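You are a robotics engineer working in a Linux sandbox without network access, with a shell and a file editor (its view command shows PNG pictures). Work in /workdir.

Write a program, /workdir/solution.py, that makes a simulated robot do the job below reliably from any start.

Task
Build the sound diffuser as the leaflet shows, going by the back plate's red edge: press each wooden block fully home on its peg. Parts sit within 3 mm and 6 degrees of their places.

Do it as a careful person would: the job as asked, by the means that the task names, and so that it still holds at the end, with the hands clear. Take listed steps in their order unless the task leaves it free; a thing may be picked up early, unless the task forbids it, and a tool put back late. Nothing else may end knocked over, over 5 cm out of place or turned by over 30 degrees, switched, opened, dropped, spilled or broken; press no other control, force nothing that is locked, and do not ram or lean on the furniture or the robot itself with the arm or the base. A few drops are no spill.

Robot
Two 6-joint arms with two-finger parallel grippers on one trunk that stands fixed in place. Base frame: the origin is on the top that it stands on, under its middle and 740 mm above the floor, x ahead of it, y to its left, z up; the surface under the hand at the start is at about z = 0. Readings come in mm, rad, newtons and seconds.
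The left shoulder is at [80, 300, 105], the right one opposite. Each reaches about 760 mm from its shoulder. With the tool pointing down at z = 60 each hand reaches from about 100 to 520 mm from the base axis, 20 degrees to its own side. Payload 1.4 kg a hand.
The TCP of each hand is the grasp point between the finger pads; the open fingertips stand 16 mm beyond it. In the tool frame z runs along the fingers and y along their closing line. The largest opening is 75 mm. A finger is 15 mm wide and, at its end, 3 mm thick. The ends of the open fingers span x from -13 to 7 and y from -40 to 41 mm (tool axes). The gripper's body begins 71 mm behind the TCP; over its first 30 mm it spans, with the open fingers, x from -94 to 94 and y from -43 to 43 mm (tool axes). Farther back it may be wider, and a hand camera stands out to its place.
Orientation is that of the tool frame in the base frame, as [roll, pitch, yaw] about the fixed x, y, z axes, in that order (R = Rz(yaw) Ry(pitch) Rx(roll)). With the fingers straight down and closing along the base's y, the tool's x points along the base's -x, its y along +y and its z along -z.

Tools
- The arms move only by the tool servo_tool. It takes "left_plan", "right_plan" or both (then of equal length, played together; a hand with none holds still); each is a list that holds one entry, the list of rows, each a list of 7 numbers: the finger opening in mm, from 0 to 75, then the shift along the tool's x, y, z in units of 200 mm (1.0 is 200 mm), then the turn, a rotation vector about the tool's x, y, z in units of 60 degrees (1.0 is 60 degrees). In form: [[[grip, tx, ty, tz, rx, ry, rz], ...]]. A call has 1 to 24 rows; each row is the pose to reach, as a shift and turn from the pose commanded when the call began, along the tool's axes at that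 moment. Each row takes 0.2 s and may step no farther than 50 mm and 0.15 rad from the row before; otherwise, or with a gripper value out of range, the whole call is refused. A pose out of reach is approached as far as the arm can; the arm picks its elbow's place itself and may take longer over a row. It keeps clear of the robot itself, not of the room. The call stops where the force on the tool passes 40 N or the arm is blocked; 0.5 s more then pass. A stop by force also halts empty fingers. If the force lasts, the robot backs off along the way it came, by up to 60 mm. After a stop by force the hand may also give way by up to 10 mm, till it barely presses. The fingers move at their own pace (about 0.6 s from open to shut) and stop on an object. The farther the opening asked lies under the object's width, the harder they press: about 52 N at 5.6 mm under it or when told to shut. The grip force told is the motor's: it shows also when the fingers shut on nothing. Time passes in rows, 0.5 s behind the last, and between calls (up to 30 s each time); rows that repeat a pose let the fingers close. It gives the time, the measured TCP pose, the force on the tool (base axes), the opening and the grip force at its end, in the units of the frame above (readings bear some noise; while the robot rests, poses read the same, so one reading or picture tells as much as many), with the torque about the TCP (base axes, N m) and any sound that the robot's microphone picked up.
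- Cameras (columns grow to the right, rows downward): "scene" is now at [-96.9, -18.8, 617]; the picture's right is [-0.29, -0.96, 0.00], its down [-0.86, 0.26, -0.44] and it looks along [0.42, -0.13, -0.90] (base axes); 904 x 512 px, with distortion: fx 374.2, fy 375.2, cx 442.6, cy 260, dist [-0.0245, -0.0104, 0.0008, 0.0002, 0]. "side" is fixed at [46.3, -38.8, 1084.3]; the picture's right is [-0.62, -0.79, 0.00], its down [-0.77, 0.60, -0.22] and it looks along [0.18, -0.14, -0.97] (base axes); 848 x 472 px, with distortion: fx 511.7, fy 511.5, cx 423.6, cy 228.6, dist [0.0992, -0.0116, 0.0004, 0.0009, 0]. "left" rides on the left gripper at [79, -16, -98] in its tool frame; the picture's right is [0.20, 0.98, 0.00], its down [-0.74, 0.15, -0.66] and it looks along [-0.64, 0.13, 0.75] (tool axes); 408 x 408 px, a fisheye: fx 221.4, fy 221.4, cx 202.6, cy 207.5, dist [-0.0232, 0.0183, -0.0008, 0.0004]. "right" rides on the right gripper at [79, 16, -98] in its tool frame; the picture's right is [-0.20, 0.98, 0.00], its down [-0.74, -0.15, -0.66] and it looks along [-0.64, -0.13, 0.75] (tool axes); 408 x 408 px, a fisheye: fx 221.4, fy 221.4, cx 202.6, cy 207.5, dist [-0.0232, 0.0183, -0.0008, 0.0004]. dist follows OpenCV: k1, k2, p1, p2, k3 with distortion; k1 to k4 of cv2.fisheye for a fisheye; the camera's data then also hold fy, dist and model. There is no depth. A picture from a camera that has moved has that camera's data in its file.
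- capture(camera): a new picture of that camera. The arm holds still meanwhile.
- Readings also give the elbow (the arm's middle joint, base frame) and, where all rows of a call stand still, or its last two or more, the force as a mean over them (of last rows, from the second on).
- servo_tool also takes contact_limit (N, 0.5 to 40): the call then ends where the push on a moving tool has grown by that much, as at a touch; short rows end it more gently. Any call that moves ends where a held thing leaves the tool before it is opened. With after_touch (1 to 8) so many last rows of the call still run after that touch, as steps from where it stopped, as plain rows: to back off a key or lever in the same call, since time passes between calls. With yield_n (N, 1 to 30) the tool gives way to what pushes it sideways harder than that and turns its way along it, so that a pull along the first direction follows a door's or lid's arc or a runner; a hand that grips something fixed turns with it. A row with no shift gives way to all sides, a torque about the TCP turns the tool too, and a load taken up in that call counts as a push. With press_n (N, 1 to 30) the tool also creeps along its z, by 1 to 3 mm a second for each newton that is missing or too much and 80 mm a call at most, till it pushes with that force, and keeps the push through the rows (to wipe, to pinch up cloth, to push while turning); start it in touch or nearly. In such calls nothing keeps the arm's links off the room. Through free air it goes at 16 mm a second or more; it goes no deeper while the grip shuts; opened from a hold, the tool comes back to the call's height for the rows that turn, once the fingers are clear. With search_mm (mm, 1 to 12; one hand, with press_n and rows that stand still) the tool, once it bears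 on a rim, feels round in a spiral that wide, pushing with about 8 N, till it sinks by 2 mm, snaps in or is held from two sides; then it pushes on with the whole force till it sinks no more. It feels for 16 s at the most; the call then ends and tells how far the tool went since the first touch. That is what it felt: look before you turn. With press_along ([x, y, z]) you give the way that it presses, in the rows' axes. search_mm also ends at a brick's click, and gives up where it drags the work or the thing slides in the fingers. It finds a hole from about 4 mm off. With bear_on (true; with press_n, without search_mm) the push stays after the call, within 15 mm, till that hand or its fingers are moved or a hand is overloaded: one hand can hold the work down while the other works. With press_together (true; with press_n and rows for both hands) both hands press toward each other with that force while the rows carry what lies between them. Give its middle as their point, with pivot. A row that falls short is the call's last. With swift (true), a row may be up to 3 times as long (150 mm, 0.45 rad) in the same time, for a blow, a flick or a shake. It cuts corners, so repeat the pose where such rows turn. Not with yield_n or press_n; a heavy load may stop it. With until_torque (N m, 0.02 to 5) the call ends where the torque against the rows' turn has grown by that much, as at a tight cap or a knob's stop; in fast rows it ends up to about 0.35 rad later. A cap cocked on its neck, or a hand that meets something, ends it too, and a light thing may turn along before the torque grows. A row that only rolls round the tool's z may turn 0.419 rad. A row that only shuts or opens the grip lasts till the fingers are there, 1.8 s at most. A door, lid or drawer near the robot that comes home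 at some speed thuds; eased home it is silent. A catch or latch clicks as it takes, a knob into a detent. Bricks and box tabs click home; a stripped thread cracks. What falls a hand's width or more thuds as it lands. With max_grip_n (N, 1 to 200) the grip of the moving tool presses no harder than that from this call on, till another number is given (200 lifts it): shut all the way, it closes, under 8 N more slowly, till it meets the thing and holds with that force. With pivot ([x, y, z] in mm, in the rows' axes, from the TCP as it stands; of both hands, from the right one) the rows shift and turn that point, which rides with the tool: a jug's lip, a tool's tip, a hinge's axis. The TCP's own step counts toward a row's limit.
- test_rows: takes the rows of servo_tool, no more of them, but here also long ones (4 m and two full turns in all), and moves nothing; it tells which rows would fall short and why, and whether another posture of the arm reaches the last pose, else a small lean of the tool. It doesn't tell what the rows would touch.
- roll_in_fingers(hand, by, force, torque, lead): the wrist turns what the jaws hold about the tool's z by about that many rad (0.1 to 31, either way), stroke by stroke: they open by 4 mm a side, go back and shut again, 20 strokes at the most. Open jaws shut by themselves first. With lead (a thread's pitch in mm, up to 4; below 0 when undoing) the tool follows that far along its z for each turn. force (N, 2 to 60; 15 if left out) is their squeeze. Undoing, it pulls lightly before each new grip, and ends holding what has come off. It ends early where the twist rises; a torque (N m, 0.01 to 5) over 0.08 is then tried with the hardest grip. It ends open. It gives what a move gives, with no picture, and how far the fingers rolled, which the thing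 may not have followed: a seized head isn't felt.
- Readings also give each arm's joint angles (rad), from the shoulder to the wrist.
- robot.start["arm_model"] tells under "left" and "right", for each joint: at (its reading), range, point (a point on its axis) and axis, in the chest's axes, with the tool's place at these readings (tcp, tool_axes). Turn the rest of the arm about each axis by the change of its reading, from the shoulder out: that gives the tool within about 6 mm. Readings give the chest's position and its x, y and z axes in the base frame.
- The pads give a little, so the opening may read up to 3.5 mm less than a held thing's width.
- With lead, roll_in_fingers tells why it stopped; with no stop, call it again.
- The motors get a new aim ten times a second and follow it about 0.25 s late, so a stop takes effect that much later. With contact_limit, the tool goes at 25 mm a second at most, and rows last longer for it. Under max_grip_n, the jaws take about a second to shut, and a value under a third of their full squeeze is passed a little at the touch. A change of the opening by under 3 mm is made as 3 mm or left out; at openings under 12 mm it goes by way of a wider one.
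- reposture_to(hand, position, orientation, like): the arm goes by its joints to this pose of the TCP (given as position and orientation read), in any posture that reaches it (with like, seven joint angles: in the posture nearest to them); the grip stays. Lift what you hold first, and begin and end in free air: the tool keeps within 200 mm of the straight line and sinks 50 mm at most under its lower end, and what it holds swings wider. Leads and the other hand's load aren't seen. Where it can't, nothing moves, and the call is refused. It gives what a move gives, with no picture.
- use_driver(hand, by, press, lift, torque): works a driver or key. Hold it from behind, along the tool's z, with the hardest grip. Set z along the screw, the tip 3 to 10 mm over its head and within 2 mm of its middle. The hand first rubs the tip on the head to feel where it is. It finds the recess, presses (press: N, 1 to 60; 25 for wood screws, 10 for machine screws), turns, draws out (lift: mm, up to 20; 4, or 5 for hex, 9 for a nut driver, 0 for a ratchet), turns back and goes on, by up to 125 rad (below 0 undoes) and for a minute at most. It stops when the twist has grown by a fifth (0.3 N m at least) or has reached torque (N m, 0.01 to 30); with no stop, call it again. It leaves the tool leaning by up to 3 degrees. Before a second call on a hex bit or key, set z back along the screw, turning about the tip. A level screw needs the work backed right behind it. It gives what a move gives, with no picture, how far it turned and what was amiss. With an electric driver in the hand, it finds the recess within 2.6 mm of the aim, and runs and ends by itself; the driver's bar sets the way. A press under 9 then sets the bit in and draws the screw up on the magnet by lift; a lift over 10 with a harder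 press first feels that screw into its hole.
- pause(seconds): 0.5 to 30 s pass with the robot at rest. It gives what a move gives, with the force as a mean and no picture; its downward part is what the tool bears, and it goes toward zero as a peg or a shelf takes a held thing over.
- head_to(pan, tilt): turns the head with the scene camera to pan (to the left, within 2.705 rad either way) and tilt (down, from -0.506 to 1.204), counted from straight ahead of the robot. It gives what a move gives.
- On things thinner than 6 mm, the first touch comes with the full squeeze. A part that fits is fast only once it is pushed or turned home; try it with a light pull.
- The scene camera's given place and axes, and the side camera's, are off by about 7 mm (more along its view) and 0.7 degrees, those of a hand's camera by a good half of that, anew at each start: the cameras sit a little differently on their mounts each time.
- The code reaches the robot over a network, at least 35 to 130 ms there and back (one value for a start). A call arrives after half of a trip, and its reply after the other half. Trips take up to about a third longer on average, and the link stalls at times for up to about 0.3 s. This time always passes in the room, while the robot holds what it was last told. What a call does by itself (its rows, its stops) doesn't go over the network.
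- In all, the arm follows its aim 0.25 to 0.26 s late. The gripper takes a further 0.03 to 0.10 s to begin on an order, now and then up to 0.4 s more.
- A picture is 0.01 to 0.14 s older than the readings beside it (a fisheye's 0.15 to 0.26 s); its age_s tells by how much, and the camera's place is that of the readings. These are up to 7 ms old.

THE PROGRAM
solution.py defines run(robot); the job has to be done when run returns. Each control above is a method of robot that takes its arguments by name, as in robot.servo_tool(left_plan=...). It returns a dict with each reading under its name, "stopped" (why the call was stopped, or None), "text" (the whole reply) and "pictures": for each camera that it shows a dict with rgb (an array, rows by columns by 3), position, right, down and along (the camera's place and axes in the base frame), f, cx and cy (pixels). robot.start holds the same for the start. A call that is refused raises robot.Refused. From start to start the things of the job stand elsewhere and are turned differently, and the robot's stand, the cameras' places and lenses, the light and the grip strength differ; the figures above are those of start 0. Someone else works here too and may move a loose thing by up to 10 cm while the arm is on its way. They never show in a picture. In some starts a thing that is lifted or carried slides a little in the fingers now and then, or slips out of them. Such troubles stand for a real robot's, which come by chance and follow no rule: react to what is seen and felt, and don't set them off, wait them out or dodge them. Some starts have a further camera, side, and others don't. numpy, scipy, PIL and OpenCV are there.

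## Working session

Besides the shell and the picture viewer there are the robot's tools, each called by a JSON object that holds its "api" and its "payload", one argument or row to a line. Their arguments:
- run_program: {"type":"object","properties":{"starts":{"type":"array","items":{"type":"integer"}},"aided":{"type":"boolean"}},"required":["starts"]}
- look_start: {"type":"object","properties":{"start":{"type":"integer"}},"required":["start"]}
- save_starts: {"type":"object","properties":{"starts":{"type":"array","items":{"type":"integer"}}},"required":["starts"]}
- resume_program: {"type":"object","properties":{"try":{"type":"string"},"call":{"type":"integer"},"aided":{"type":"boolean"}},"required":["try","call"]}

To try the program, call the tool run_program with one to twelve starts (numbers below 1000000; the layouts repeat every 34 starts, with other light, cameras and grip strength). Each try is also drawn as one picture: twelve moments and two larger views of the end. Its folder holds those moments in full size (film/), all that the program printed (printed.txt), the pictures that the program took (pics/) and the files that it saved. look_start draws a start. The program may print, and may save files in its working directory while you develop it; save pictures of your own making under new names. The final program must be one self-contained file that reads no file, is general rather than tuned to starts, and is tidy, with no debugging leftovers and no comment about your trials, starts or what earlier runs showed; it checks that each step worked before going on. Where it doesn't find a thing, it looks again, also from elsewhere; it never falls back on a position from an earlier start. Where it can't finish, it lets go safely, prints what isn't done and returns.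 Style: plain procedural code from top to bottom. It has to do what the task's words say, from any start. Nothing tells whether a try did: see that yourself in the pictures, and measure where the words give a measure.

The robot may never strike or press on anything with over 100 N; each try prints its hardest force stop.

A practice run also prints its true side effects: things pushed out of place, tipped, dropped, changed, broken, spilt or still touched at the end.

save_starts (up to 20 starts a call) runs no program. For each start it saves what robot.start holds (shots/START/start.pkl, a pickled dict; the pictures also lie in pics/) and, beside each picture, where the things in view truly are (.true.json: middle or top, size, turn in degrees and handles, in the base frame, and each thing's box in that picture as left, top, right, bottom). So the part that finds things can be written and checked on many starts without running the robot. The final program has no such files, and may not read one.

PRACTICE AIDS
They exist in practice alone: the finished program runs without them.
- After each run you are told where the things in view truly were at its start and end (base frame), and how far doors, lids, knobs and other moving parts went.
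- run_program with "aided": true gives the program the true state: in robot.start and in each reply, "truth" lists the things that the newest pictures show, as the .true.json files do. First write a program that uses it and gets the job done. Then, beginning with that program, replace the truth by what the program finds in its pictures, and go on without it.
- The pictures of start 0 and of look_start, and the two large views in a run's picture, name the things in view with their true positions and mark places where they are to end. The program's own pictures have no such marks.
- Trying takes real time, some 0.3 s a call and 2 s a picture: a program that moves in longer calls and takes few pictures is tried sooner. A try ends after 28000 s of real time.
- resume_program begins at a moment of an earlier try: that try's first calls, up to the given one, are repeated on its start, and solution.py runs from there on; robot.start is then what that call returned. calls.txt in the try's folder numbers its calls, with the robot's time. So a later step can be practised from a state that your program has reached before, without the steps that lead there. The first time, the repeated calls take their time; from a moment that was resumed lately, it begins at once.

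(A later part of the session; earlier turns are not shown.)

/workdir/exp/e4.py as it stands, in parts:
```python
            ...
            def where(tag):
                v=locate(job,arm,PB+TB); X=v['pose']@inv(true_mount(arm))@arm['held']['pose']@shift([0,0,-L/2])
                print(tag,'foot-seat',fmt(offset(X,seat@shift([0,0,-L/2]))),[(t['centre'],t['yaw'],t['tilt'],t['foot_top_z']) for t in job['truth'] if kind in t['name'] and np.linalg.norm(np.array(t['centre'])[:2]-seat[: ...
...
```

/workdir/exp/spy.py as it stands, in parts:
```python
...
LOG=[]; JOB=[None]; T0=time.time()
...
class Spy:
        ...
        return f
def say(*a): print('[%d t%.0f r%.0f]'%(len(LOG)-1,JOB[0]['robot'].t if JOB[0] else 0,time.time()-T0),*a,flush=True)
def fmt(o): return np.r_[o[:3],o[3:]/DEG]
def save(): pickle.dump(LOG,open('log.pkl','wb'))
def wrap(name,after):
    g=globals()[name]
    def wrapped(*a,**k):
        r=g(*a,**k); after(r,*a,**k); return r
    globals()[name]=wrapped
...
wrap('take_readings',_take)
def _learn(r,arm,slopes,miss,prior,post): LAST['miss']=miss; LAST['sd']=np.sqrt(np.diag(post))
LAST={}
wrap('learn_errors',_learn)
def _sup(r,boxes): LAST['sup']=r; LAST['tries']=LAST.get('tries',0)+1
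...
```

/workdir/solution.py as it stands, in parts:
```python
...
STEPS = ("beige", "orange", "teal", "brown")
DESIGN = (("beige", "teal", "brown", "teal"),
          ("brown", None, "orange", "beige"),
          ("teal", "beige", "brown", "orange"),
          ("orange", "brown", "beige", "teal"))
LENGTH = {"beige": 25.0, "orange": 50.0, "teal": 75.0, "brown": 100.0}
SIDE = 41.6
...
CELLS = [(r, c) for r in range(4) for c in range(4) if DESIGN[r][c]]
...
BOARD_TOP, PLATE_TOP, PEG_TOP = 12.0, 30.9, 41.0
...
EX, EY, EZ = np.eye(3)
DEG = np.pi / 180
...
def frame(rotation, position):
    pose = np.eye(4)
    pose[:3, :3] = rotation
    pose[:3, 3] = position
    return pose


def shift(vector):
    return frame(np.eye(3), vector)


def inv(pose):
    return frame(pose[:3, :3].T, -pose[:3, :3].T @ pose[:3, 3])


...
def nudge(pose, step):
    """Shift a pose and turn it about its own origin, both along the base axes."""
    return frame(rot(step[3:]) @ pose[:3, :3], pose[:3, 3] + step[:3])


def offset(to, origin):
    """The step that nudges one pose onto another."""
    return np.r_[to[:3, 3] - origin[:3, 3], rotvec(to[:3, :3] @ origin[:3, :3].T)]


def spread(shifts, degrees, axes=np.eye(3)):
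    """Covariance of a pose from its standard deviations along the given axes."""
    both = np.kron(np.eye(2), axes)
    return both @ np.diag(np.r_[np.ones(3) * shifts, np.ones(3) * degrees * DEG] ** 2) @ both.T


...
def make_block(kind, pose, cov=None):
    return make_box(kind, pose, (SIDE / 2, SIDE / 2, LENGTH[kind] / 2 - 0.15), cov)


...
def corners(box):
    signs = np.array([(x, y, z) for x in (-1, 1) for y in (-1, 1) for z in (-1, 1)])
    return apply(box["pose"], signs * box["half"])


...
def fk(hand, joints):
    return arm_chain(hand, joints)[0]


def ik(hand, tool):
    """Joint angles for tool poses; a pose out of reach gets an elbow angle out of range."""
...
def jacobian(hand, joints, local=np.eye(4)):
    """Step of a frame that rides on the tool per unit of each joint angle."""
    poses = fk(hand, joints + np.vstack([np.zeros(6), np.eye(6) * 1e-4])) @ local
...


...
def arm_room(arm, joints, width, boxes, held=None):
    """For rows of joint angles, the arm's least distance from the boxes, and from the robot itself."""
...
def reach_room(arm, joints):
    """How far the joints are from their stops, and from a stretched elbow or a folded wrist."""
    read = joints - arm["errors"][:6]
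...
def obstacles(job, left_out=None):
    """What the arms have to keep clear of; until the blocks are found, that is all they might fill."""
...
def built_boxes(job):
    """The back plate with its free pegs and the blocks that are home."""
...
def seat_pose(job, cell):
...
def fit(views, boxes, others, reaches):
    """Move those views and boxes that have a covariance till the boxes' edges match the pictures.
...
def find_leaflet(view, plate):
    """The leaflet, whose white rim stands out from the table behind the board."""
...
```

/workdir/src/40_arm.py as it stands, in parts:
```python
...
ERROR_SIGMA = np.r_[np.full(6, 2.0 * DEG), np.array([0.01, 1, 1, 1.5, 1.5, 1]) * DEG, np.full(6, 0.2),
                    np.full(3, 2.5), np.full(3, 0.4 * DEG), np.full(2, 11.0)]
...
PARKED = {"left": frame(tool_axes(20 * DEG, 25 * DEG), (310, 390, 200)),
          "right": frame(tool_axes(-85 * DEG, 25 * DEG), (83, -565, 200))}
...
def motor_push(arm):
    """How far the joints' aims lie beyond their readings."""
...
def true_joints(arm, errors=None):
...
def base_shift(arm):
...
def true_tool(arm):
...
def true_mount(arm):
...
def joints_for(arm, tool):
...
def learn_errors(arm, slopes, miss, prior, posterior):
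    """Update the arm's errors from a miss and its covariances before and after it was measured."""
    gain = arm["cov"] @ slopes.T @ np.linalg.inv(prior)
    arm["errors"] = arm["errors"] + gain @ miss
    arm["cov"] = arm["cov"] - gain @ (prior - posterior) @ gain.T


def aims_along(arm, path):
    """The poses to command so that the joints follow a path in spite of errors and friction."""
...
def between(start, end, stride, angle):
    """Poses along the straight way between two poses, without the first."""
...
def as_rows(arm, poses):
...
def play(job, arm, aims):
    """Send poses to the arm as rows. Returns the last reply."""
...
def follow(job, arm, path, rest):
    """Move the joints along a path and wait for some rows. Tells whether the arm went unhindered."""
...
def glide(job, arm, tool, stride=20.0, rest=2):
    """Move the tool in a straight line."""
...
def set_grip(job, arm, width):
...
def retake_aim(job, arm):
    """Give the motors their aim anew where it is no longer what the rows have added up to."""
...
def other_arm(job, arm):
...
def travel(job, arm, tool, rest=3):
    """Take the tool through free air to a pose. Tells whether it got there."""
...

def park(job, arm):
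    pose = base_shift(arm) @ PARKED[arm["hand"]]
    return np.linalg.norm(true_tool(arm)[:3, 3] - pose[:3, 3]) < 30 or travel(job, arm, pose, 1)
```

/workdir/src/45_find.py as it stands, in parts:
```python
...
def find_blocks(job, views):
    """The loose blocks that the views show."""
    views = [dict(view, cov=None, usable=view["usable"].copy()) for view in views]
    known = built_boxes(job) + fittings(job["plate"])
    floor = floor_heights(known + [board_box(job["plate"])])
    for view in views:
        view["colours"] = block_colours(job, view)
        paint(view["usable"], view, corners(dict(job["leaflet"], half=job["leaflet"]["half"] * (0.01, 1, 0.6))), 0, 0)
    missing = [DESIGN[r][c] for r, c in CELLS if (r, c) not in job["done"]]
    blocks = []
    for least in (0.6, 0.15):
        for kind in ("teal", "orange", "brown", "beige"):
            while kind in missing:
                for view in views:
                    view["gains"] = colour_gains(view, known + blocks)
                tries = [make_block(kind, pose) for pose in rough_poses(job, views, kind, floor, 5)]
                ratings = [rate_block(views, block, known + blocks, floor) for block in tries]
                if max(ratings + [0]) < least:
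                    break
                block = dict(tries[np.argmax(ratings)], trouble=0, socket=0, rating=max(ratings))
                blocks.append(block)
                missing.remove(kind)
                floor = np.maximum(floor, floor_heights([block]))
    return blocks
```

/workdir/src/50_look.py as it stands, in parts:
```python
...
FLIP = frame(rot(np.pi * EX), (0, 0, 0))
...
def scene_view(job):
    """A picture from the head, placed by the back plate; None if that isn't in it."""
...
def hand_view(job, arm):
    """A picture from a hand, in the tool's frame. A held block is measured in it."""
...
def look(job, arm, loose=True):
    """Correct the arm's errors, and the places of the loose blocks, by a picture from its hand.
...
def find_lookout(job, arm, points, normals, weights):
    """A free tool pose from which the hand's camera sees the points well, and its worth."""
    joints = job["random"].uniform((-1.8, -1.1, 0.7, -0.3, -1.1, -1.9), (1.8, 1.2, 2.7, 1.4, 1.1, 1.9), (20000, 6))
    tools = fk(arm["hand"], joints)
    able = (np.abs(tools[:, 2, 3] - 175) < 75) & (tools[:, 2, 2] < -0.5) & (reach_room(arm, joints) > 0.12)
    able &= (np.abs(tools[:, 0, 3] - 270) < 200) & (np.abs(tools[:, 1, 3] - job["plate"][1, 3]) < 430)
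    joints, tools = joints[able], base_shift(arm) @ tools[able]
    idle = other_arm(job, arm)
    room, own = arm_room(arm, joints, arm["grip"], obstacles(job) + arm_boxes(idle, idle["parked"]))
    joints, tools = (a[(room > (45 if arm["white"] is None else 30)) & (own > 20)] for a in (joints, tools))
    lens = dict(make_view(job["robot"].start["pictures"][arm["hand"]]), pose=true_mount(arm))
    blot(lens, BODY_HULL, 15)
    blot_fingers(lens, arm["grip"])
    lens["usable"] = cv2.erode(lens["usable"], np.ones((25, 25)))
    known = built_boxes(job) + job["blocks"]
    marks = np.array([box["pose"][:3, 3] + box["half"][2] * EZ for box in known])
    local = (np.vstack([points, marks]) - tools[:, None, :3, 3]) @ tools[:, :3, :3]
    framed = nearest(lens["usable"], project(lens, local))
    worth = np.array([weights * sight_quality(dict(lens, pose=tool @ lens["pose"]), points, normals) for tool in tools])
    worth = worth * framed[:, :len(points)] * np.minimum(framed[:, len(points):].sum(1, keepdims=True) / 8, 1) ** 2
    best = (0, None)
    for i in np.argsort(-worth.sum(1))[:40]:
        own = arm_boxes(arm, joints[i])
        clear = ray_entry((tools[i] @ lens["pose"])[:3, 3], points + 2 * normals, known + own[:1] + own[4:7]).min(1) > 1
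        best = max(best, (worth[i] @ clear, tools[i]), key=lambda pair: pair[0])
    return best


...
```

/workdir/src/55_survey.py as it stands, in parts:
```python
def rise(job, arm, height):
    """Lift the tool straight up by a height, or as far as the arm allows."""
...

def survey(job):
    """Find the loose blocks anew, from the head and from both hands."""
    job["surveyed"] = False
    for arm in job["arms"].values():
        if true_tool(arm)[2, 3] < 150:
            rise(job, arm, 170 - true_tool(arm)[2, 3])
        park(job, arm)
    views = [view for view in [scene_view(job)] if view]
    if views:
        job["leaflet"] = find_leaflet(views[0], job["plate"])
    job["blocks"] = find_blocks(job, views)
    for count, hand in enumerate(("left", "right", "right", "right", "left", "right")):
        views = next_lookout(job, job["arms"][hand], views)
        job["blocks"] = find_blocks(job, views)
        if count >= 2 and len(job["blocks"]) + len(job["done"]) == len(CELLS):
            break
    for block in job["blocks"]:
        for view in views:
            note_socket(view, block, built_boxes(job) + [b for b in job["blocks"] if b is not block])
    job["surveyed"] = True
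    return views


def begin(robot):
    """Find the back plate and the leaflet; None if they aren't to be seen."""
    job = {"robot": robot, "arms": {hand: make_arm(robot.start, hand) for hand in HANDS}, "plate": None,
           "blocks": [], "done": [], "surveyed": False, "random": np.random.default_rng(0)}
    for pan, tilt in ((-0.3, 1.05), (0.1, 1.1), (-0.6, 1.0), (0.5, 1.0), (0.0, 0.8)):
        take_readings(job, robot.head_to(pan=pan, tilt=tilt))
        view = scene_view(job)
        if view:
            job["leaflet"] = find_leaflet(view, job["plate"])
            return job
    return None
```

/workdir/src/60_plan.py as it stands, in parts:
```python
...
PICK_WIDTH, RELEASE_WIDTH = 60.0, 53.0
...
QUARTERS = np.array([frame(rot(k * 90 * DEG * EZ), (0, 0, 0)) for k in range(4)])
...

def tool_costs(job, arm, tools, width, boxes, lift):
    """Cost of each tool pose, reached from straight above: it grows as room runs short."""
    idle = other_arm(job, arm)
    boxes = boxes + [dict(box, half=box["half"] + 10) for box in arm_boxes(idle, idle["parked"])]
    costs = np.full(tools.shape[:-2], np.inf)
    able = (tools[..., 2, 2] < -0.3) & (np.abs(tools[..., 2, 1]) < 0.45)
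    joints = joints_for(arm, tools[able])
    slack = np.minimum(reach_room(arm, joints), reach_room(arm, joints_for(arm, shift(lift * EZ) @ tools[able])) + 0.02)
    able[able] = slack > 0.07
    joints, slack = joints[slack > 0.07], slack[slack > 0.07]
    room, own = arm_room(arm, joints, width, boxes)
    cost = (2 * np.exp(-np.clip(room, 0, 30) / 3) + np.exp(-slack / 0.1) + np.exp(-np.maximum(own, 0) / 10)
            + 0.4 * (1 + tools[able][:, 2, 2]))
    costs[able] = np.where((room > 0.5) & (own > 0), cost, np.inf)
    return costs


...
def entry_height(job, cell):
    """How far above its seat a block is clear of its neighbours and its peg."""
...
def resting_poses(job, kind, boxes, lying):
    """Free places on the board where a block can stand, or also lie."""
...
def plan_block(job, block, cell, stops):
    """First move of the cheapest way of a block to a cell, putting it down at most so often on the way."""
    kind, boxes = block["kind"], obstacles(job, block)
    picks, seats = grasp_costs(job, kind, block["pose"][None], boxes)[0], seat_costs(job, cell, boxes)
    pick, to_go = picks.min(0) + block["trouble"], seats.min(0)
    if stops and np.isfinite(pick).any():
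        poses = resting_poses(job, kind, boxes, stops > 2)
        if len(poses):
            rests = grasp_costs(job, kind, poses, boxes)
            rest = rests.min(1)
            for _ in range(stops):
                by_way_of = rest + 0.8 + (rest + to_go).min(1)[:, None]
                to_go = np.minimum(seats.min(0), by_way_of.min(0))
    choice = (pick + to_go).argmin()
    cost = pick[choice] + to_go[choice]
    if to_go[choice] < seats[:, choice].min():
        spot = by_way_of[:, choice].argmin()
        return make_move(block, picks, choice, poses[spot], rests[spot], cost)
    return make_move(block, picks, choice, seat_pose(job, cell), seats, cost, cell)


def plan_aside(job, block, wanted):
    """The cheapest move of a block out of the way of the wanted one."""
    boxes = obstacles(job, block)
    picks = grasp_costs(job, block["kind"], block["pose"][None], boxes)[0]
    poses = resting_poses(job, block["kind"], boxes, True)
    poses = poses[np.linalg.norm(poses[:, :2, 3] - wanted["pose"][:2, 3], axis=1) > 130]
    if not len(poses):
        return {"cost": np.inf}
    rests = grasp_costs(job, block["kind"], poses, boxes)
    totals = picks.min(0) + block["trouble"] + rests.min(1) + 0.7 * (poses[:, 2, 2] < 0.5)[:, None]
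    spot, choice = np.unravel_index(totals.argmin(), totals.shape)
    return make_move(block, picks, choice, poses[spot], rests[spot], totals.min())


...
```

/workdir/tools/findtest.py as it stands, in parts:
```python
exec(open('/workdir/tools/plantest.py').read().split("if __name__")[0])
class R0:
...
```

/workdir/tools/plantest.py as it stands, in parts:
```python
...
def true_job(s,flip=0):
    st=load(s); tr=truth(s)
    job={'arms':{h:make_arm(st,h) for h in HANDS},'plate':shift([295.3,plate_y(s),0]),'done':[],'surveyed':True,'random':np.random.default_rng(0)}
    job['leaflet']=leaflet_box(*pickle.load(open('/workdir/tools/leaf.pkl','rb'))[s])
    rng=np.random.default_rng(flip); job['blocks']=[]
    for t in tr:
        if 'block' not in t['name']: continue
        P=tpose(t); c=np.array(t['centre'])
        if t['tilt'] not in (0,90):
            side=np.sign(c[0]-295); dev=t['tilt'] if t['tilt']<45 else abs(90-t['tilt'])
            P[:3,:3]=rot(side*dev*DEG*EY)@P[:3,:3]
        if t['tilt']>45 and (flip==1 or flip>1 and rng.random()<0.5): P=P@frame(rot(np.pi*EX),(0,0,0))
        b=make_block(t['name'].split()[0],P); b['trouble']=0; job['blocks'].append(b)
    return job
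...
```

View /workdir/v/a.png

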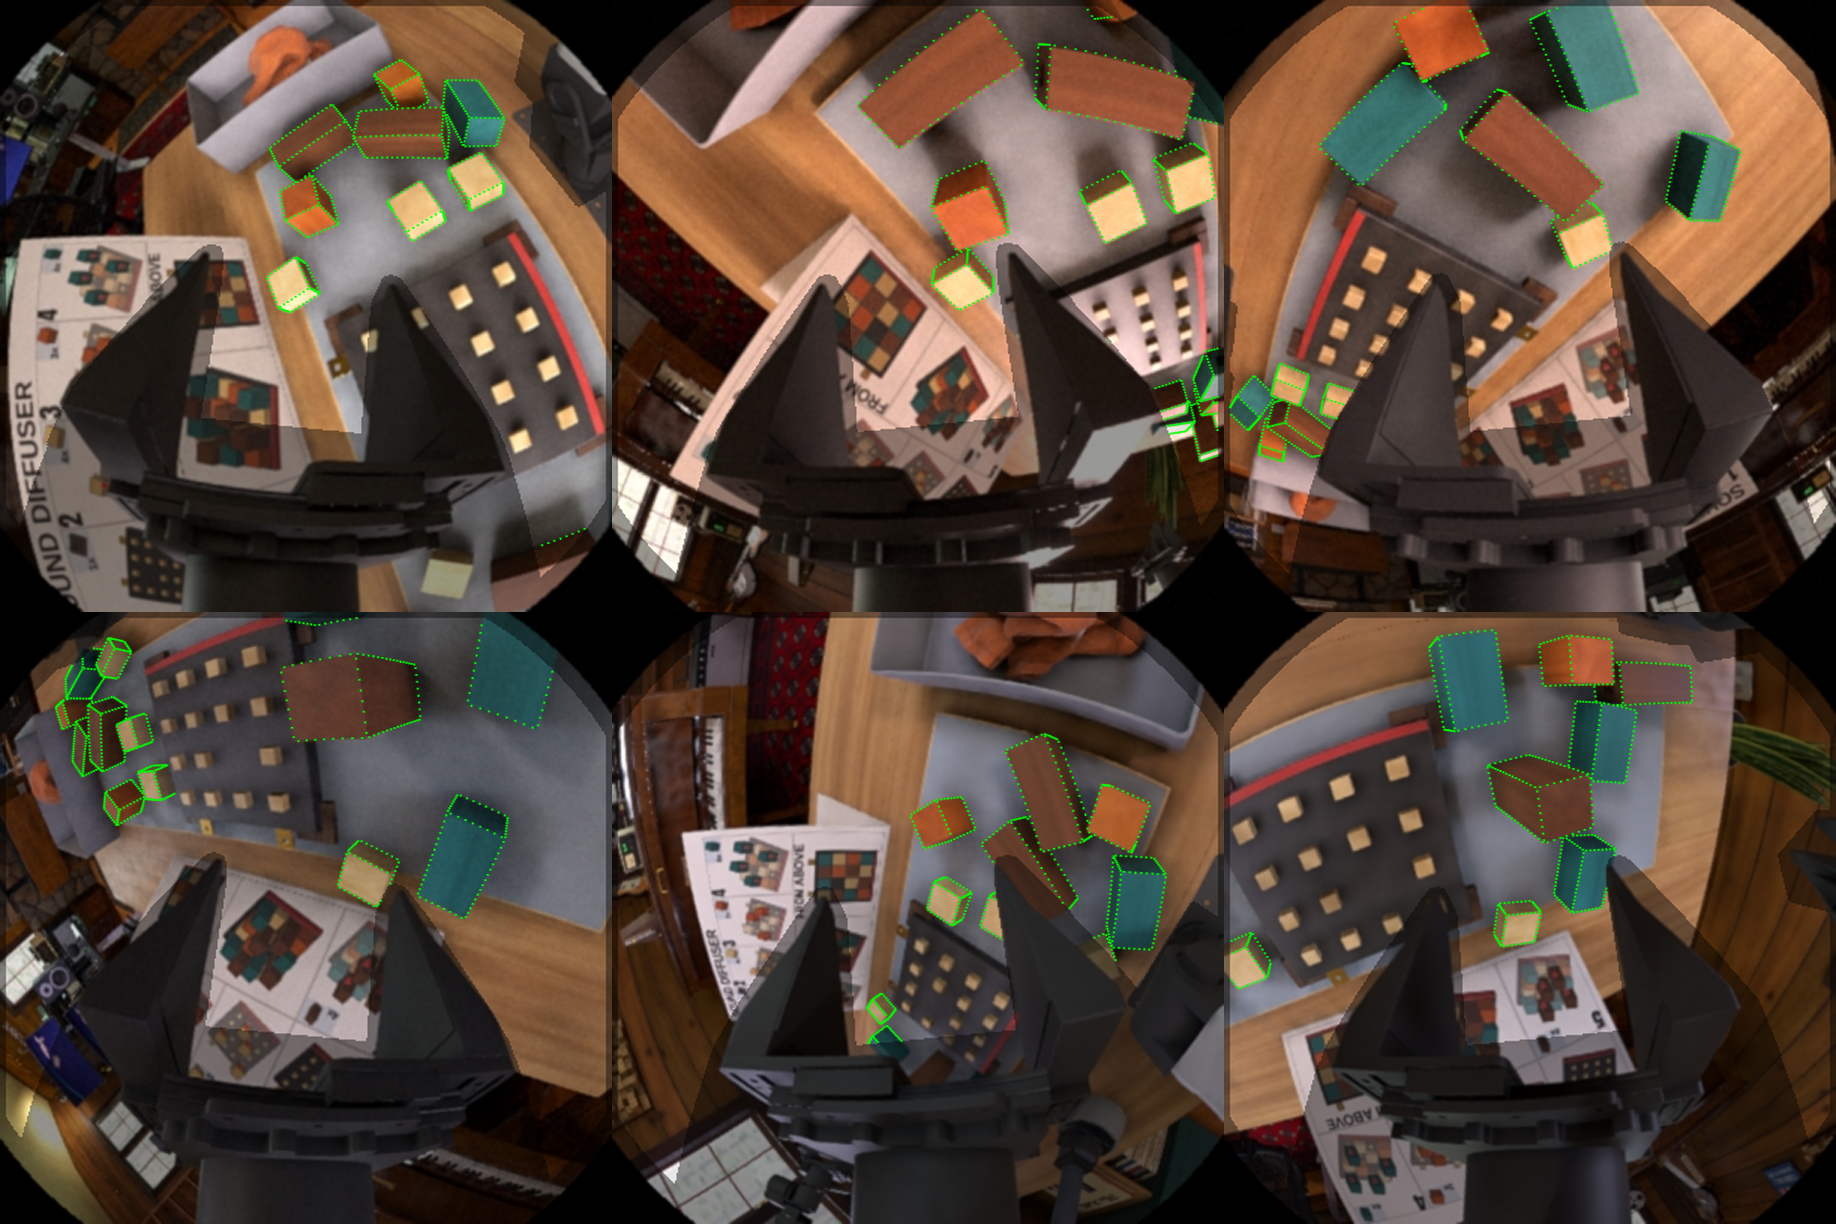

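```bash
cd /workdir && python3 - <<'E'
p='/workdir/src/60_plan.py'; s=open(p).read()
s=s.replace('''            + 0.4 * (1 + tools[able][:, 2, 2]))
''','''            + 0.4 * (1 + tools[able][:, 2, 2]))
    for hand, failed in job["avoid"]:
        cost += 1.5 * (hand == arm["hand"]) * (np.abs(joints - failed).max(1) < 0.15)
''')
s=s.replace('picks.min(0) + block["trouble"] + rests','picks.min(0) + rests').replace('picks.min(0) + block["trouble"], seats','picks.min(0), seats')
s+='''

def plan_put_down(job, arm):
    """The easiest place to put down the block in a hand, as it is held; None if there is none."""
    boxes = obstacles(job)
    poses = (resting_poses(job, arm["held"]["kind"], boxes, True)[:, None] @ QUARTERS).reshape(-1, 4, 4)
    poses = np.concatenate([poses, poses @ FLIP])
    costs = tool_costs(job, arm, poses @ inv(arm["held"]["pose"]), PICK_WIDTH, boxes, 40) + 0.7 * (1 - poses[:, 2, 2])
    return poses[costs.argmin()] if np.isfinite(costs).any() else None
'''
open(p,'w').write(s)
p='/workdir/src/45_find.py'; s=open(p).read()
s=s.replace("trouble=0, socket=0,","socket=0, inspected=0,")
open(p,'w').write(s)
p='/workdir/src/55_survey.py'; s=open(p).read()
s=s.replace('"blocks": [], "done": [],','"blocks": [], "done": [], "avoid": [],')
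s=s.replace('''def survey(job):
    """Find the loose blocks anew, from the head and from both hands."""''','''def survey(job, views):
    """Find the loose blocks anew in the given views and in new ones from the head and from both hands."""''')
s=s.replace('''    views = [view for view in [scene_view(job)] if view]
    if views:
        job["leaflet"] = find_leaflet(views[0], job["plate"])
''','''    scene = scene_view(job)
    if scene:
        job["leaflet"], views = find_leaflet(scene, job["plate"]), views + [scene]
''')
s=s.replace('''def begin(robot):''','''def inspect_ends(job, block):
    """Look at an end of a block to learn where its socket is, and at other doubtful ends on the way."""
    blocks = [b for b in job["blocks"] if b["socket"] < 1]
    points, normals = (np.concatenate(part) for part in zip(*map(end_faces, blocks)))
    weights = np.repeat([1 if b is block else 0.25 for b in blocks], 2)
    worth, tool, arm = max([find_lookout(job, arm, points, normals, weights) + (arm,) for arm in job["arms"].values()],
                           key=lambda choice: choice[0] * (0.6 if is_parked(choice[2]) else 1))
    block["inspected"] += 1
    if worth > 0 and park(job, other_arm(job, arm)) and travel(job, arm, tool):
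        look(job, arm)


def begin(robot):''')
open(p,'w').write(s)
p='/workdir/src/40_arm.py'; s=open(p).read()
a=s.index("def park(job, arm):")
s=s[:a]+'''def is_parked(arm):
    return np.linalg.norm(arm["read"][:3, 3] - PARKED[arm["hand"]][:3, 3]) < 60


def park(job, arm):
    return is_parked(arm) or travel(job, arm, base_shift(arm) @ PARKED[arm["hand"]], 1)
'''
s=s.replace('''    arm["errors"] = arm["errors"] + gain @ miss
    arm["cov"] = arm["cov"] - gain @ (prior - posterior) @ gain.T
''','''    mount = true_mount(arm)
    arm["errors"] = arm["errors"] + gain @ miss
    arm["cov"] = arm["cov"] - gain @ (prior - posterior) @ gain.T
    if arm["held"] is not None:
        arm["held"]["pose"] = true_mount(arm) @ inv(mount) @ arm["held"]["pose"]
''')
open(p,'w').write(s)
p='/workdir/src/50_look.py'; s=open(p).read()
s=s.replace("(np.abs(tools[:, 2, 3] - 175) < 75) & (tools[:, 2, 2] < -0.5)","(np.abs(tools[:, 2, 3] - 160) < 90) & (tools[:, 2, 2] < -0.4)")
s=s.replace("(np.abs(tools[:, 0, 3] - 270) < 200) & (np.abs(tools[:, 1, 3] - job[\"plate\"][1, 3]) < 430)","(np.abs(tools[:, 0, 3] - 270) < 230) & (np.abs(tools[:, 1, 3] - job[\"plate\"][1, 3]) < 450)")
open(p,'w').write(s)
p='/workdir/tools/plantest.py'; s=open(p).read()
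s=s.replace("'done':[],","'done':[],'avoid':[],")
open(p,'w').write(s)
E
cat > src/70_work.py <<'E'
# ---------------------------------------------------------------- handling blocks

JOINT_STIFFNESS = np.array([80.0, 80.0, 80.0, 10.0, 10.0, 10.0]) * 1000
PRESS_FORCES = (26, 36, 48, 65)


def hover_height(job, arm, tool, least):
    """How far above a pose the hand is clear of the things around it."""
    heights = np.arange(least, least + 121, 10.0)
    joints = joints_for(arm, np.array([shift(h * EZ) @ tool for h in heights]))
    room, own = arm_room(arm, joints, arm["grip"] if arm["held"] is None else SIDE, obstacles(job), arm["held"])
    worth = np.minimum(room, 40) + np.minimum(own - 10, 0) - 0.12 * heights
    return heights[np.where(reach_room(arm, joints) > 0.06, worth, -1e3 - heights).argmax()]


def avoid(job, arm, tool):
    job["avoid"].append((arm["hand"], joints_for(arm, tool)))
    return False


def come_over(job, arm, tool, least):
    """Travel to a place above a pose, and make sure that the arm can go down from there."""
    if not travel(job, arm, shift(hover_height(job, arm, tool, least) * EZ) @ tool):
        return avoid(job, arm, tool)
    retake_aim(job, arm)
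    path = joints_for(arm, np.array(between(true_tool(arm), tool, 40, 0.2)))
    reply = job["robot"].test_rows(**as_rows(arm, aims_along(arm, path)[:24]))
    return "fall short" not in reply["text"] or avoid(job, arm, tool)


def go_up(job, arm):
    return rise(job, arm, hover_height(job, arm, true_tool(arm), 40))


def holds(arm):
    return abs(arm["width"] - SIDE) < 3.5


def squareness(pose):
    """How far a block in the tool's frame is from lying centred and flat between the pads."""
    axes = pose[:3, :3]
    normal = axes[:, np.abs(axes[1]).argmax()]
    return np.r_[pose[:3, 3] @ normal, normal[0], normal[2]] * np.sign(normal[1])


def learn_mount(arm):
    """Correct the camera's mount by the held block, which the pads have centred."""
    seen = inv(true_mount(arm)) @ arm["held"]["pose"]
    miss, slopes = -squareness(arm["held"]["pose"]), np.zeros((3, len(ERROR_SIGMA)))
    for i, step in enumerate(np.eye(6) * 1e-3):
        slopes[:, 18 + i] = (squareness(nudge(arm["mount"], arm["errors"][18:24] + step) @ seen) + miss) / 1e-3
    prior = slopes @ arm["cov"] @ slopes.T + np.diag([1.2, 1.5 * DEG, 1.5 * DEG]) ** 2
    if miss @ np.linalg.solve(prior, miss) < 12:
        learn_errors(arm, slopes, miss, prior, np.zeros((3, 3)))


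def pick_up(job, arm, block, grasp):
    """Take a block. Tells whether all went as expected; it is left alone if its socket proves to be at the other end."""
    arm["grip"], axis = PICK_WIDTH, block["pose"][:3, 2]
    if not come_over(job, arm, block["pose"] @ grasp, 35):
        return True
    for height in (30, 0):
        if height and (true_tool(arm) - block["pose"] @ grasp)[2, 3] < 45:
            continue
        job["doubted"] = look(job, arm)
        if job["doubted"] is None or (block["shown"] > 6 and block["support"] < 0.5):
            return avoid(job, arm, block["pose"] @ grasp)
        job["doubted"] = None
        if block["pose"][:3, 2] @ axis < 0:
            return go_up(job, arm)
        if not glide(job, arm, shift(height * EZ) @ block["pose"] @ grasp, 12):
            return avoid(job, arm, block["pose"] @ grasp)
    tool = block["pose"] @ grasp
    for _ in range(2):
        if np.linalg.norm(true_tool(arm)[:3, 3] - tool[:3, 3]) > 2.8:
            glide(job, arm, tool)
    if np.linalg.norm(true_tool(arm)[:3, 3] - tool[:3, 3]) < 6:
        set_grip(job, arm, 0)
    if not holds(arm):
        set_grip(job, arm, PICK_WIDTH)
        return avoid(job, arm, tool)
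    held = inv(tool) @ block["pose"]
    held[[0, 2], 3] = (inv(true_tool(arm)) @ block["pose"])[[0, 2], 3]
    arm["held"] = dict(block, pose=held)
    job["blocks"] = [b for b in job["blocks"] if b is not block]
    if not go_up(job, arm) or not holds(arm):
        return False
    hand_view(job, arm)
    if arm["held"]["support"] > 0.6:
        learn_mount(arm)
    return True


def as_held(arm, target):
    """The tool's pose that brings the held block to a target, turned by the quarter nearest to how it was."""
    return target @ inv(arm["held"]["pose"])


def usable(job, arm, target, width):
    return np.isfinite(tool_costs(job, arm, as_held(arm, target)[None], width, obstacles(job), 20, -2.0))[0]


def put_down(job, arm, target):
    """Set the held block down on the board."""
    if not come_over(job, arm, as_held(arm, target), 30):
        return False
    for height in (10, -1):
        look(job, arm)
        if not usable(job, arm, target, PICK_WIDTH):
            return avoid(job, arm, as_held(arm, target))
        if not glide(job, arm, shift(height * EZ) @ as_held(arm, target), 12 if height > 0 else 4):
            return False
    for _ in range(2):
        gap = (true_tool(arm) - as_held(arm, target))[2, 3]
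        if gap > 1.5:
            glide(job, arm, shift(-2 * EZ) @ as_held(arm, target))
    if gap > 7 or not holds(arm):
        return avoid(job, arm, as_held(arm, target))
    pose = target.copy()
    pose[:2, 3] = (true_tool(arm) @ arm["held"]["pose"])[:2, 3]
    job["blocks"].append(dict(arm["held"], pose=pose, cov=spread((3, 3, 0.5), (0.5, 0.5, 4))))
    arm["held"] = None
    set_grip(job, arm, PICK_WIDTH)
    return go_up(job, arm)


def foot_of(arm):
    return arm["held"]["pose"] @ shift(-arm["held"]["half"][2] * EZ)


def foot_miss(arm, seat):
    """The step from where the held block's foot is to where it is to go."""
    return offset(seat @ shift(-arm["held"]["half"][2] * EZ), true_tool(arm) @ foot_of(arm))


def line_up(job, arm, seat, height, tolerance):
    """Bring the held block to a height over its seat, and steer it till the camera sees it square over the peg."""
    goal = shift(height * EZ) @ seat
    if not glide(job, arm, as_held(arm, goal), 10):
        return False
    for _ in range(6):
        if look(job, arm, False) is None or arm["held"]["support"] < 0.4:
            return False
        miss = foot_miss(arm, goal)
        tilt = np.linalg.norm(miss[3:5])
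        if miss[2] < -6.5:
            return False
        if np.linalg.norm(miss[:2]) < tolerance and abs(miss[5]) < 1.4 * tolerance * DEG and tilt < 2 * DEG:
            return True
        joints = true_joints(arm)
        weights = np.array([1, 1, 0.1, 30, 30, 60])
        reluctance = np.diag([40, 400, 400, 25, 25, 8] if tilt < 1.7 * DEG and miss[2] < 3 else np.zeros(6))
        slopes = np.vstack([weights[:, None] * jacobian(arm["hand"], joints, foot_of(arm)), reluctance])
        if not follow(job, arm, [joints + np.linalg.lstsq(slopes, np.r_[weights * miss, np.zeros(6)])[0]], 2):
            return False
    return True


def bear_down(job, arm, point):
    """Press straight down with a point of the tool, harder and harder till something snaps; then ease off."""
    aim, joints = arm["aim"], ik(arm["hand"], arm["aim"])
    per_newton = jacobian(arm["hand"], joints, point)[2] / JOINT_STIFFNESS
    for before, force in zip((0,) + PRESS_FORCES, PRESS_FORCES):
        before = before if arm["aim"] is not arm["read"] else 0
        forces = np.r_[np.linspace(before, force, 4 if force < 40 else 2)[1:], force, force]
        reply = play(job, arm, fk(arm["hand"], joints - forces[:, None] * per_newton))
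        if "snap" in str(reply.get("heard")) or true_tool(arm)[2, 3] < 20:
            break
    if arm["aim"] is not arm["read"]:
        play(job, arm, [aim, aim])
    return "snap" in str(reply.get("heard"))


def tamp(job, arm, cell):
    """Press a block that is on its peg home with the shut fingertips."""
    top = seat_pose(job, cell) @ shift(LENGTH[DESIGN[cell[0]][cell[1]]] / 2 * EZ)
    tool = frame(true_tool(arm)[:3, :3], top[:3, 3]) @ shift((0, 0, -17))
    set_grip(job, arm, 0)
    if glide(job, arm, shift(12 * EZ) @ tool) and look(job, arm) and glide(job, arm, tool, 4):
        bear_down(job, arm, shift((0, 0, 16)))
    go_up(job, arm)
    set_grip(job, arm, PICK_WIDTH)


def seat_error(job, view, cell):
    """How many mm a block is from its seat in a view; 0 where the view can't tell."""
    seat = seat_pose(job, cell)
    block = make_block(DESIGN[cell[0]][cell[1]], seat, spread((3, 3, 5), 3))
    rest = dict(job, done=[c for c in job["done"] if c != cell])
    fit([dict(view, cov=None)], [block], built_boxes(rest) + job["blocks"], (5, 3, 1.5))
    if block["shown"] < 8:
        return 0
    return np.linalg.norm(block["pose"][:3, 3] - seat[:3, 3]) if block["support"] > 0.35 else np.inf


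def press_home(job, arm, cell, seat):
    """Lower the held block between its neighbours onto its peg, press it home and let go."""
    if not come_over(job, arm, as_held(arm, seat), entry_height(job, cell) + 15):
        return False
    look(job, arm, False)
    beside = {LENGTH[DESIGN[r][c]] for r, c in job["done"] if abs(r - cell[0]) + abs(c - cell[1]) == 1}
    stages = [(h + 7, 1.8) for h in sorted(beside, reverse=True)] + [(14.5, 1.0)]
    for attempt in range(4):
        if not holds(arm) or not usable(job, arm, seat, RELEASE_WIDTH):
            return False
        height = -foot_miss(arm, seat)[2]
        if (all(line_up(job, arm, seat, h, tolerance) for h, tolerance in stages if h < height + 4)
                and glide(job, arm, as_held(arm, seat), 3) and foot_miss(arm, seat)[2] > -6):
            break
        rise(job, arm, 16)
    else:
        return avoid(job, arm, as_held(arm, seat))
    snapped = bear_down(job, arm, foot_of(arm))
    arm["held"] = None
    job["done"].append(cell)
    set_grip(job, arm, RELEASE_WIDTH)
    retake_aim(job, arm)
    glide(job, arm, shift(hover_height(job, arm, true_tool(arm), 40) * EZ) @ true_tool(arm), 15, 3)
    if snapped:
        return True
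    view = look(job, arm)
    if view is None or seat_error(job, view, cell) > 7:
        job["done"].remove(cell)
        return False
    tamp(job, arm, cell)
    return True


def let_go(job, arm):
    """Free a hand after a setback; a block that it still holds is put down where there is room."""
    for _ in range(3):
        if arm["held"] is not None and holds(arm):
            go_up(job, arm)
            hand_view(job, arm)
            target = plan_put_down(job, arm)
            if target is not None:
                put_down(job, arm, target)
    if arm["held"] is not None and holds(arm):
        drop = corners(dict(arm["held"], pose=true_tool(arm) @ arm["held"]["pose"]))[:, 2].min() - BOARD_TOP
        glide(job, arm, shift(-drop * EZ) @ true_tool(arm), 6)
    arm["held"] = None
    set_grip(job, arm, PICK_WIDTH)
    go_up(job, arm)


def carry_out(job, move):
    """Make one move. Tells whether the blocks are still where they are thought to be."""
    arm, block = job["arms"][move["hand"]], move["block"]
    if block["socket"] < 1 and block["pose"][2, 2] < 0.7 and block["inspected"] < 2:
        inspect_ends(job, block)
        return True
    went_well = park(job, other_arm(job, arm)) and pick_up(job, arm, block, move["grasp"])
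    if went_well and arm["held"] is not None:
        went_well = press_home(job, arm, move["cell"], move["target"]) if move["cell"] else put_down(job, arm, move["target"])
    if not went_well:
        let_go(job, arm)
    return went_well


def build(job):
    """Fill the cells step by step, the far ones of each step first."""
    survey(job, [])
    for cell in [(r, c) for kind in STEPS for r, c in CELLS if DESIGN[r][c] == kind]:
        setbacks = 0
        for _ in range(24):
            move = plan_move(job, cell)
            job["doubted"] = None
            if move is None or not carry_out(job, move):
                setbacks += 1
                survey(job, [job["doubted"]] if job["doubted"] else [])
            if cell in job["done"] or setbacks > 5:
                break
        if cell not in job["done"]:
            return


def run(robot):
    job = begin(robot)
    if job is None:
        print("Not done: the back plate wasn't found.")
        return
    build(job)
    for arm in job["arms"].values():
        park(job, arm)
    left = [cell for cell in CELLS if cell not in job["done"]]
    if left:
        print("Not done: no block is home at (row, column)", left)
E
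python3 - <<'E'
p='/workdir/src/60_plan.py'; s=open(p).read()
s=s.replace("def tool_costs(job, arm, tools, width, boxes, lift):","def tool_costs(job, arm, tools, width, boxes, lift, margin=0.5):")
s=s.replace("able[able] = slack > 0.07\n    joints, slack = joints[slack > 0.07], slack[slack > 0.07]","enough = slack > 0.06 + 0.02 * margin\n    able[able], joints, slack = enough, joints[enough], slack[enough]")
s=s.replace("np.where((room > 0.5) & (own > 0), cost, np.inf)","np.where((room > margin) & (own > 3 * (margin - 0.5)), cost, np.inf)")
open(p,'w').write(s)
E
cat > exp/trace.py <<'E'
def _plan(r,job,cell):
    if r is None: say('PLAN',cell,None); return
    b=r['block']; say('PLAN',cell,b['kind'],b['pose'][:3,3].round(),'z',b['pose'][:3,2].round(1),'sock %.1f'%b['socket'],r['hand'],'cost %.1f'%r['cost'],'lean %.0f'%(np.arccos(-(b['pose']@r['grasp'])[2,2])/DEG),'->',r['cell'] or (r['target'][:3,3].round(),r['target'][:3,2].round(1)),'lean %.0f'%(np.arccos(-(r['target']@r['grasp'])[2,2])/DEG))
wrap('plan_move',_plan)
def simple(name): wrap(name,lambda r,*a,**k: say('',name,r if not isinstance(r,list) else len(r)))
for n in ('pick_up','put_down','press_home','bear_down','tamp','let_go','survey','inspect_ends','avoid','seat_error'): simple(n)
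def _line(r,job,arm,seat,height,tol): say('  line_up',height,r,fmt(foot_miss(arm,shift(height*EZ)@seat)))
wrap('line_up',_line)
def _glide(r,job,arm,tool,*a,**k): say('   glide',r,'off',fmt(offset(true_tool(arm),tool)),'push',motor_push(arm)/DEG,'F',arm['force'].round())
wrap('glide',_glide)
_run=run
def run(robot):
    try: _run(Spy(robot))
    finally:
        save()
        say('END',sorted(JOB[0]['done']))
E
cat > tools/build.sh <<'E'
#!/bin/bash
cd /workdir; python3 - "$@" <<'P'
import glob,sys
parts=[open(f).read().strip('\n') for f in sorted(glob.glob('src/*.py'))+['exp/%s.py'%x for x in sys.argv[1:]]]
open('solution.py','w').write('\n\n\n'.join(parts)+'\n')
P
python3 -c "import solution" && wc -l solution.py
E
chmod +x tools/build.sh
python3 - <<'E'
p='/workdir/exp/spy.py'; s=open(p).read()
s=s.replace("""def say(*a): print('[%d t%.0f r%.0f]'%(len(LOG)-1,JOB[0]['robot'].t if JOB[0] else 0,time.time()-T0),*a,flush=True)""",
"""def say(*a):
    with open('trace.txt','a') as f: print('[%d t%.0f r%.0f]'%(len(LOG)-1,JOB[0]['robot'].t if JOB[0] else 0,time.time()-T0),*a,file=f)""")
s=s.replace("def _learn(r,arm,slopes,miss,prior,post): LAST['miss']=miss; LAST['sd']=np.sqrt(np.diag(post))","def _learn(r,arm,slopes,miss,prior,post):\n    LAST['miss']=miss; LAST['sd']=np.sqrt(np.diag(post))\n    if len(miss)==3: say('  mount',miss/(1,DEG,DEG),fmt(arm['errors'][18:24]))")
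open(p,'w').write(s)
E
cat > exp/short.py <<'E'
_plan_move=plan_move
def plan_move(job,cell):
    if len(job['done'])>=5: raise SystemExit
    return _plan_move(job,cell)
_run2=run
def run(robot):
    try: _run2(robot)
    except SystemExit: pass
E
tools/build.sh spy trace short
```

```text
1764 solution.py
```

{"api": "run_program", "payload": {
  "starts": [0],
  "aided": true
}}

```text
start 0: the program ran to its end; ended at 250 s after 166 calls; force stops 0; side effects: none; picture: runs/010_start0/film.png
truly, at the start (base frame, mm): orange diffuser block middle [363.0, -438.0, 37.0], turned -61.0 degrees; brown diffuser block middle [269.0, 8.0, 62.0], turned -87.0 degrees; beige diffuser block middle [269.0, -329.0, 25.0], turned -88.0 degrees; teal diffuser block middle [192.0, -1.0, 33.0], turned -88.0 degrees; teal diffuser block middle [258.0, 75.0, 33.0], turned -94.0 degrees; beige diffuser block middle [171.0, -331.0, 25.0], turned -20.0 degrees; brown diffuser block middle [270.0, -407.0, 62.0], turned -94.0 degrees; orange diffuser block middle [175.0, 73.0, 37.0], turned -107.0 degrees; brown diffuser block middle [290.0, -474.0, 33.0], turned 62.0 degrees; orange diffuser block middle [193.0, -487.0, 37.0], turned -89.0 degrees; beige diffuser block middle [428.0, 27.0, 25.0], turned 36.0 degrees; beige diffuser block middle [398.0, -329.0, 25.0], turned 166.0 degrees; teal diffuser block middle [385.0, 120.0, 33.0], turned -123.0 degrees; brown diffuser block middle [195.0, 169.0, 62.0], turned -88.0 degrees; teal diffuser block middle [193.0, -409.0, 50.0], turned -91.0 degrees; orange t-shirt middle [306.0, -685.0, 36.0], its own corners (two of the hem, then the upper outer ends) [[310.0, -764.0, 5.0], [302.0, -692.0, 5.0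], [404.0, -636.0, 5.0], [229.0, -740.0, 5.0]], the middle of its top edge [329.0, -601.0, 9.0], 20% lying open
truly, at the end (base frame, mm): orange diffuser block middle [318.0, -183.0, 55.0], turned 1.0 degrees; brown diffuser block middle [269.0, 8.0, 62.0], turned -87.0 degrees; beige diffuser block middle [273.0, -138.0, 43.0], turned 0.0 degrees; teal diffuser block middle [192.0, -1.0, 33.0], turned -89.0 degrees; teal diffuser block middle [258.0, 75.0, 33.0], turned -94.0 degrees; beige diffuser block middle [228.0, -183.0, 43.0], turned -89.0 degrees; brown diffuser block middle [270.0, -407.0, 62.0], turned -94.0 degrees; orange diffuser block middle [175.0, 73.0, 37.0], turned -107.0 degrees; brown diffuser block middle [290.0, -474.0, 33.0], turned 63.0 degrees; orange diffuser block middle [193.0, -487.0, 37.0], turned -89.0 degrees; beige diffuser block middle [318.0, -228.0, 43.0], turned 1.0 degrees; beige diffuser block middle [363.0, -93.0, 43.0], turned -179.0 degrees; teal diffuser block middle [385.0, 120.0, 33.0], turned -124.0 degrees; brown diffuser block middle [195.0, 169.0, 62.0], turned -88.0 degrees; teal diffuser block middle [193.0, -409.0, 50.0], turned -91.0 degrees; diffuser back plate middle [306.0, -160.0, 27.0], turned -90.0 degrees
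```

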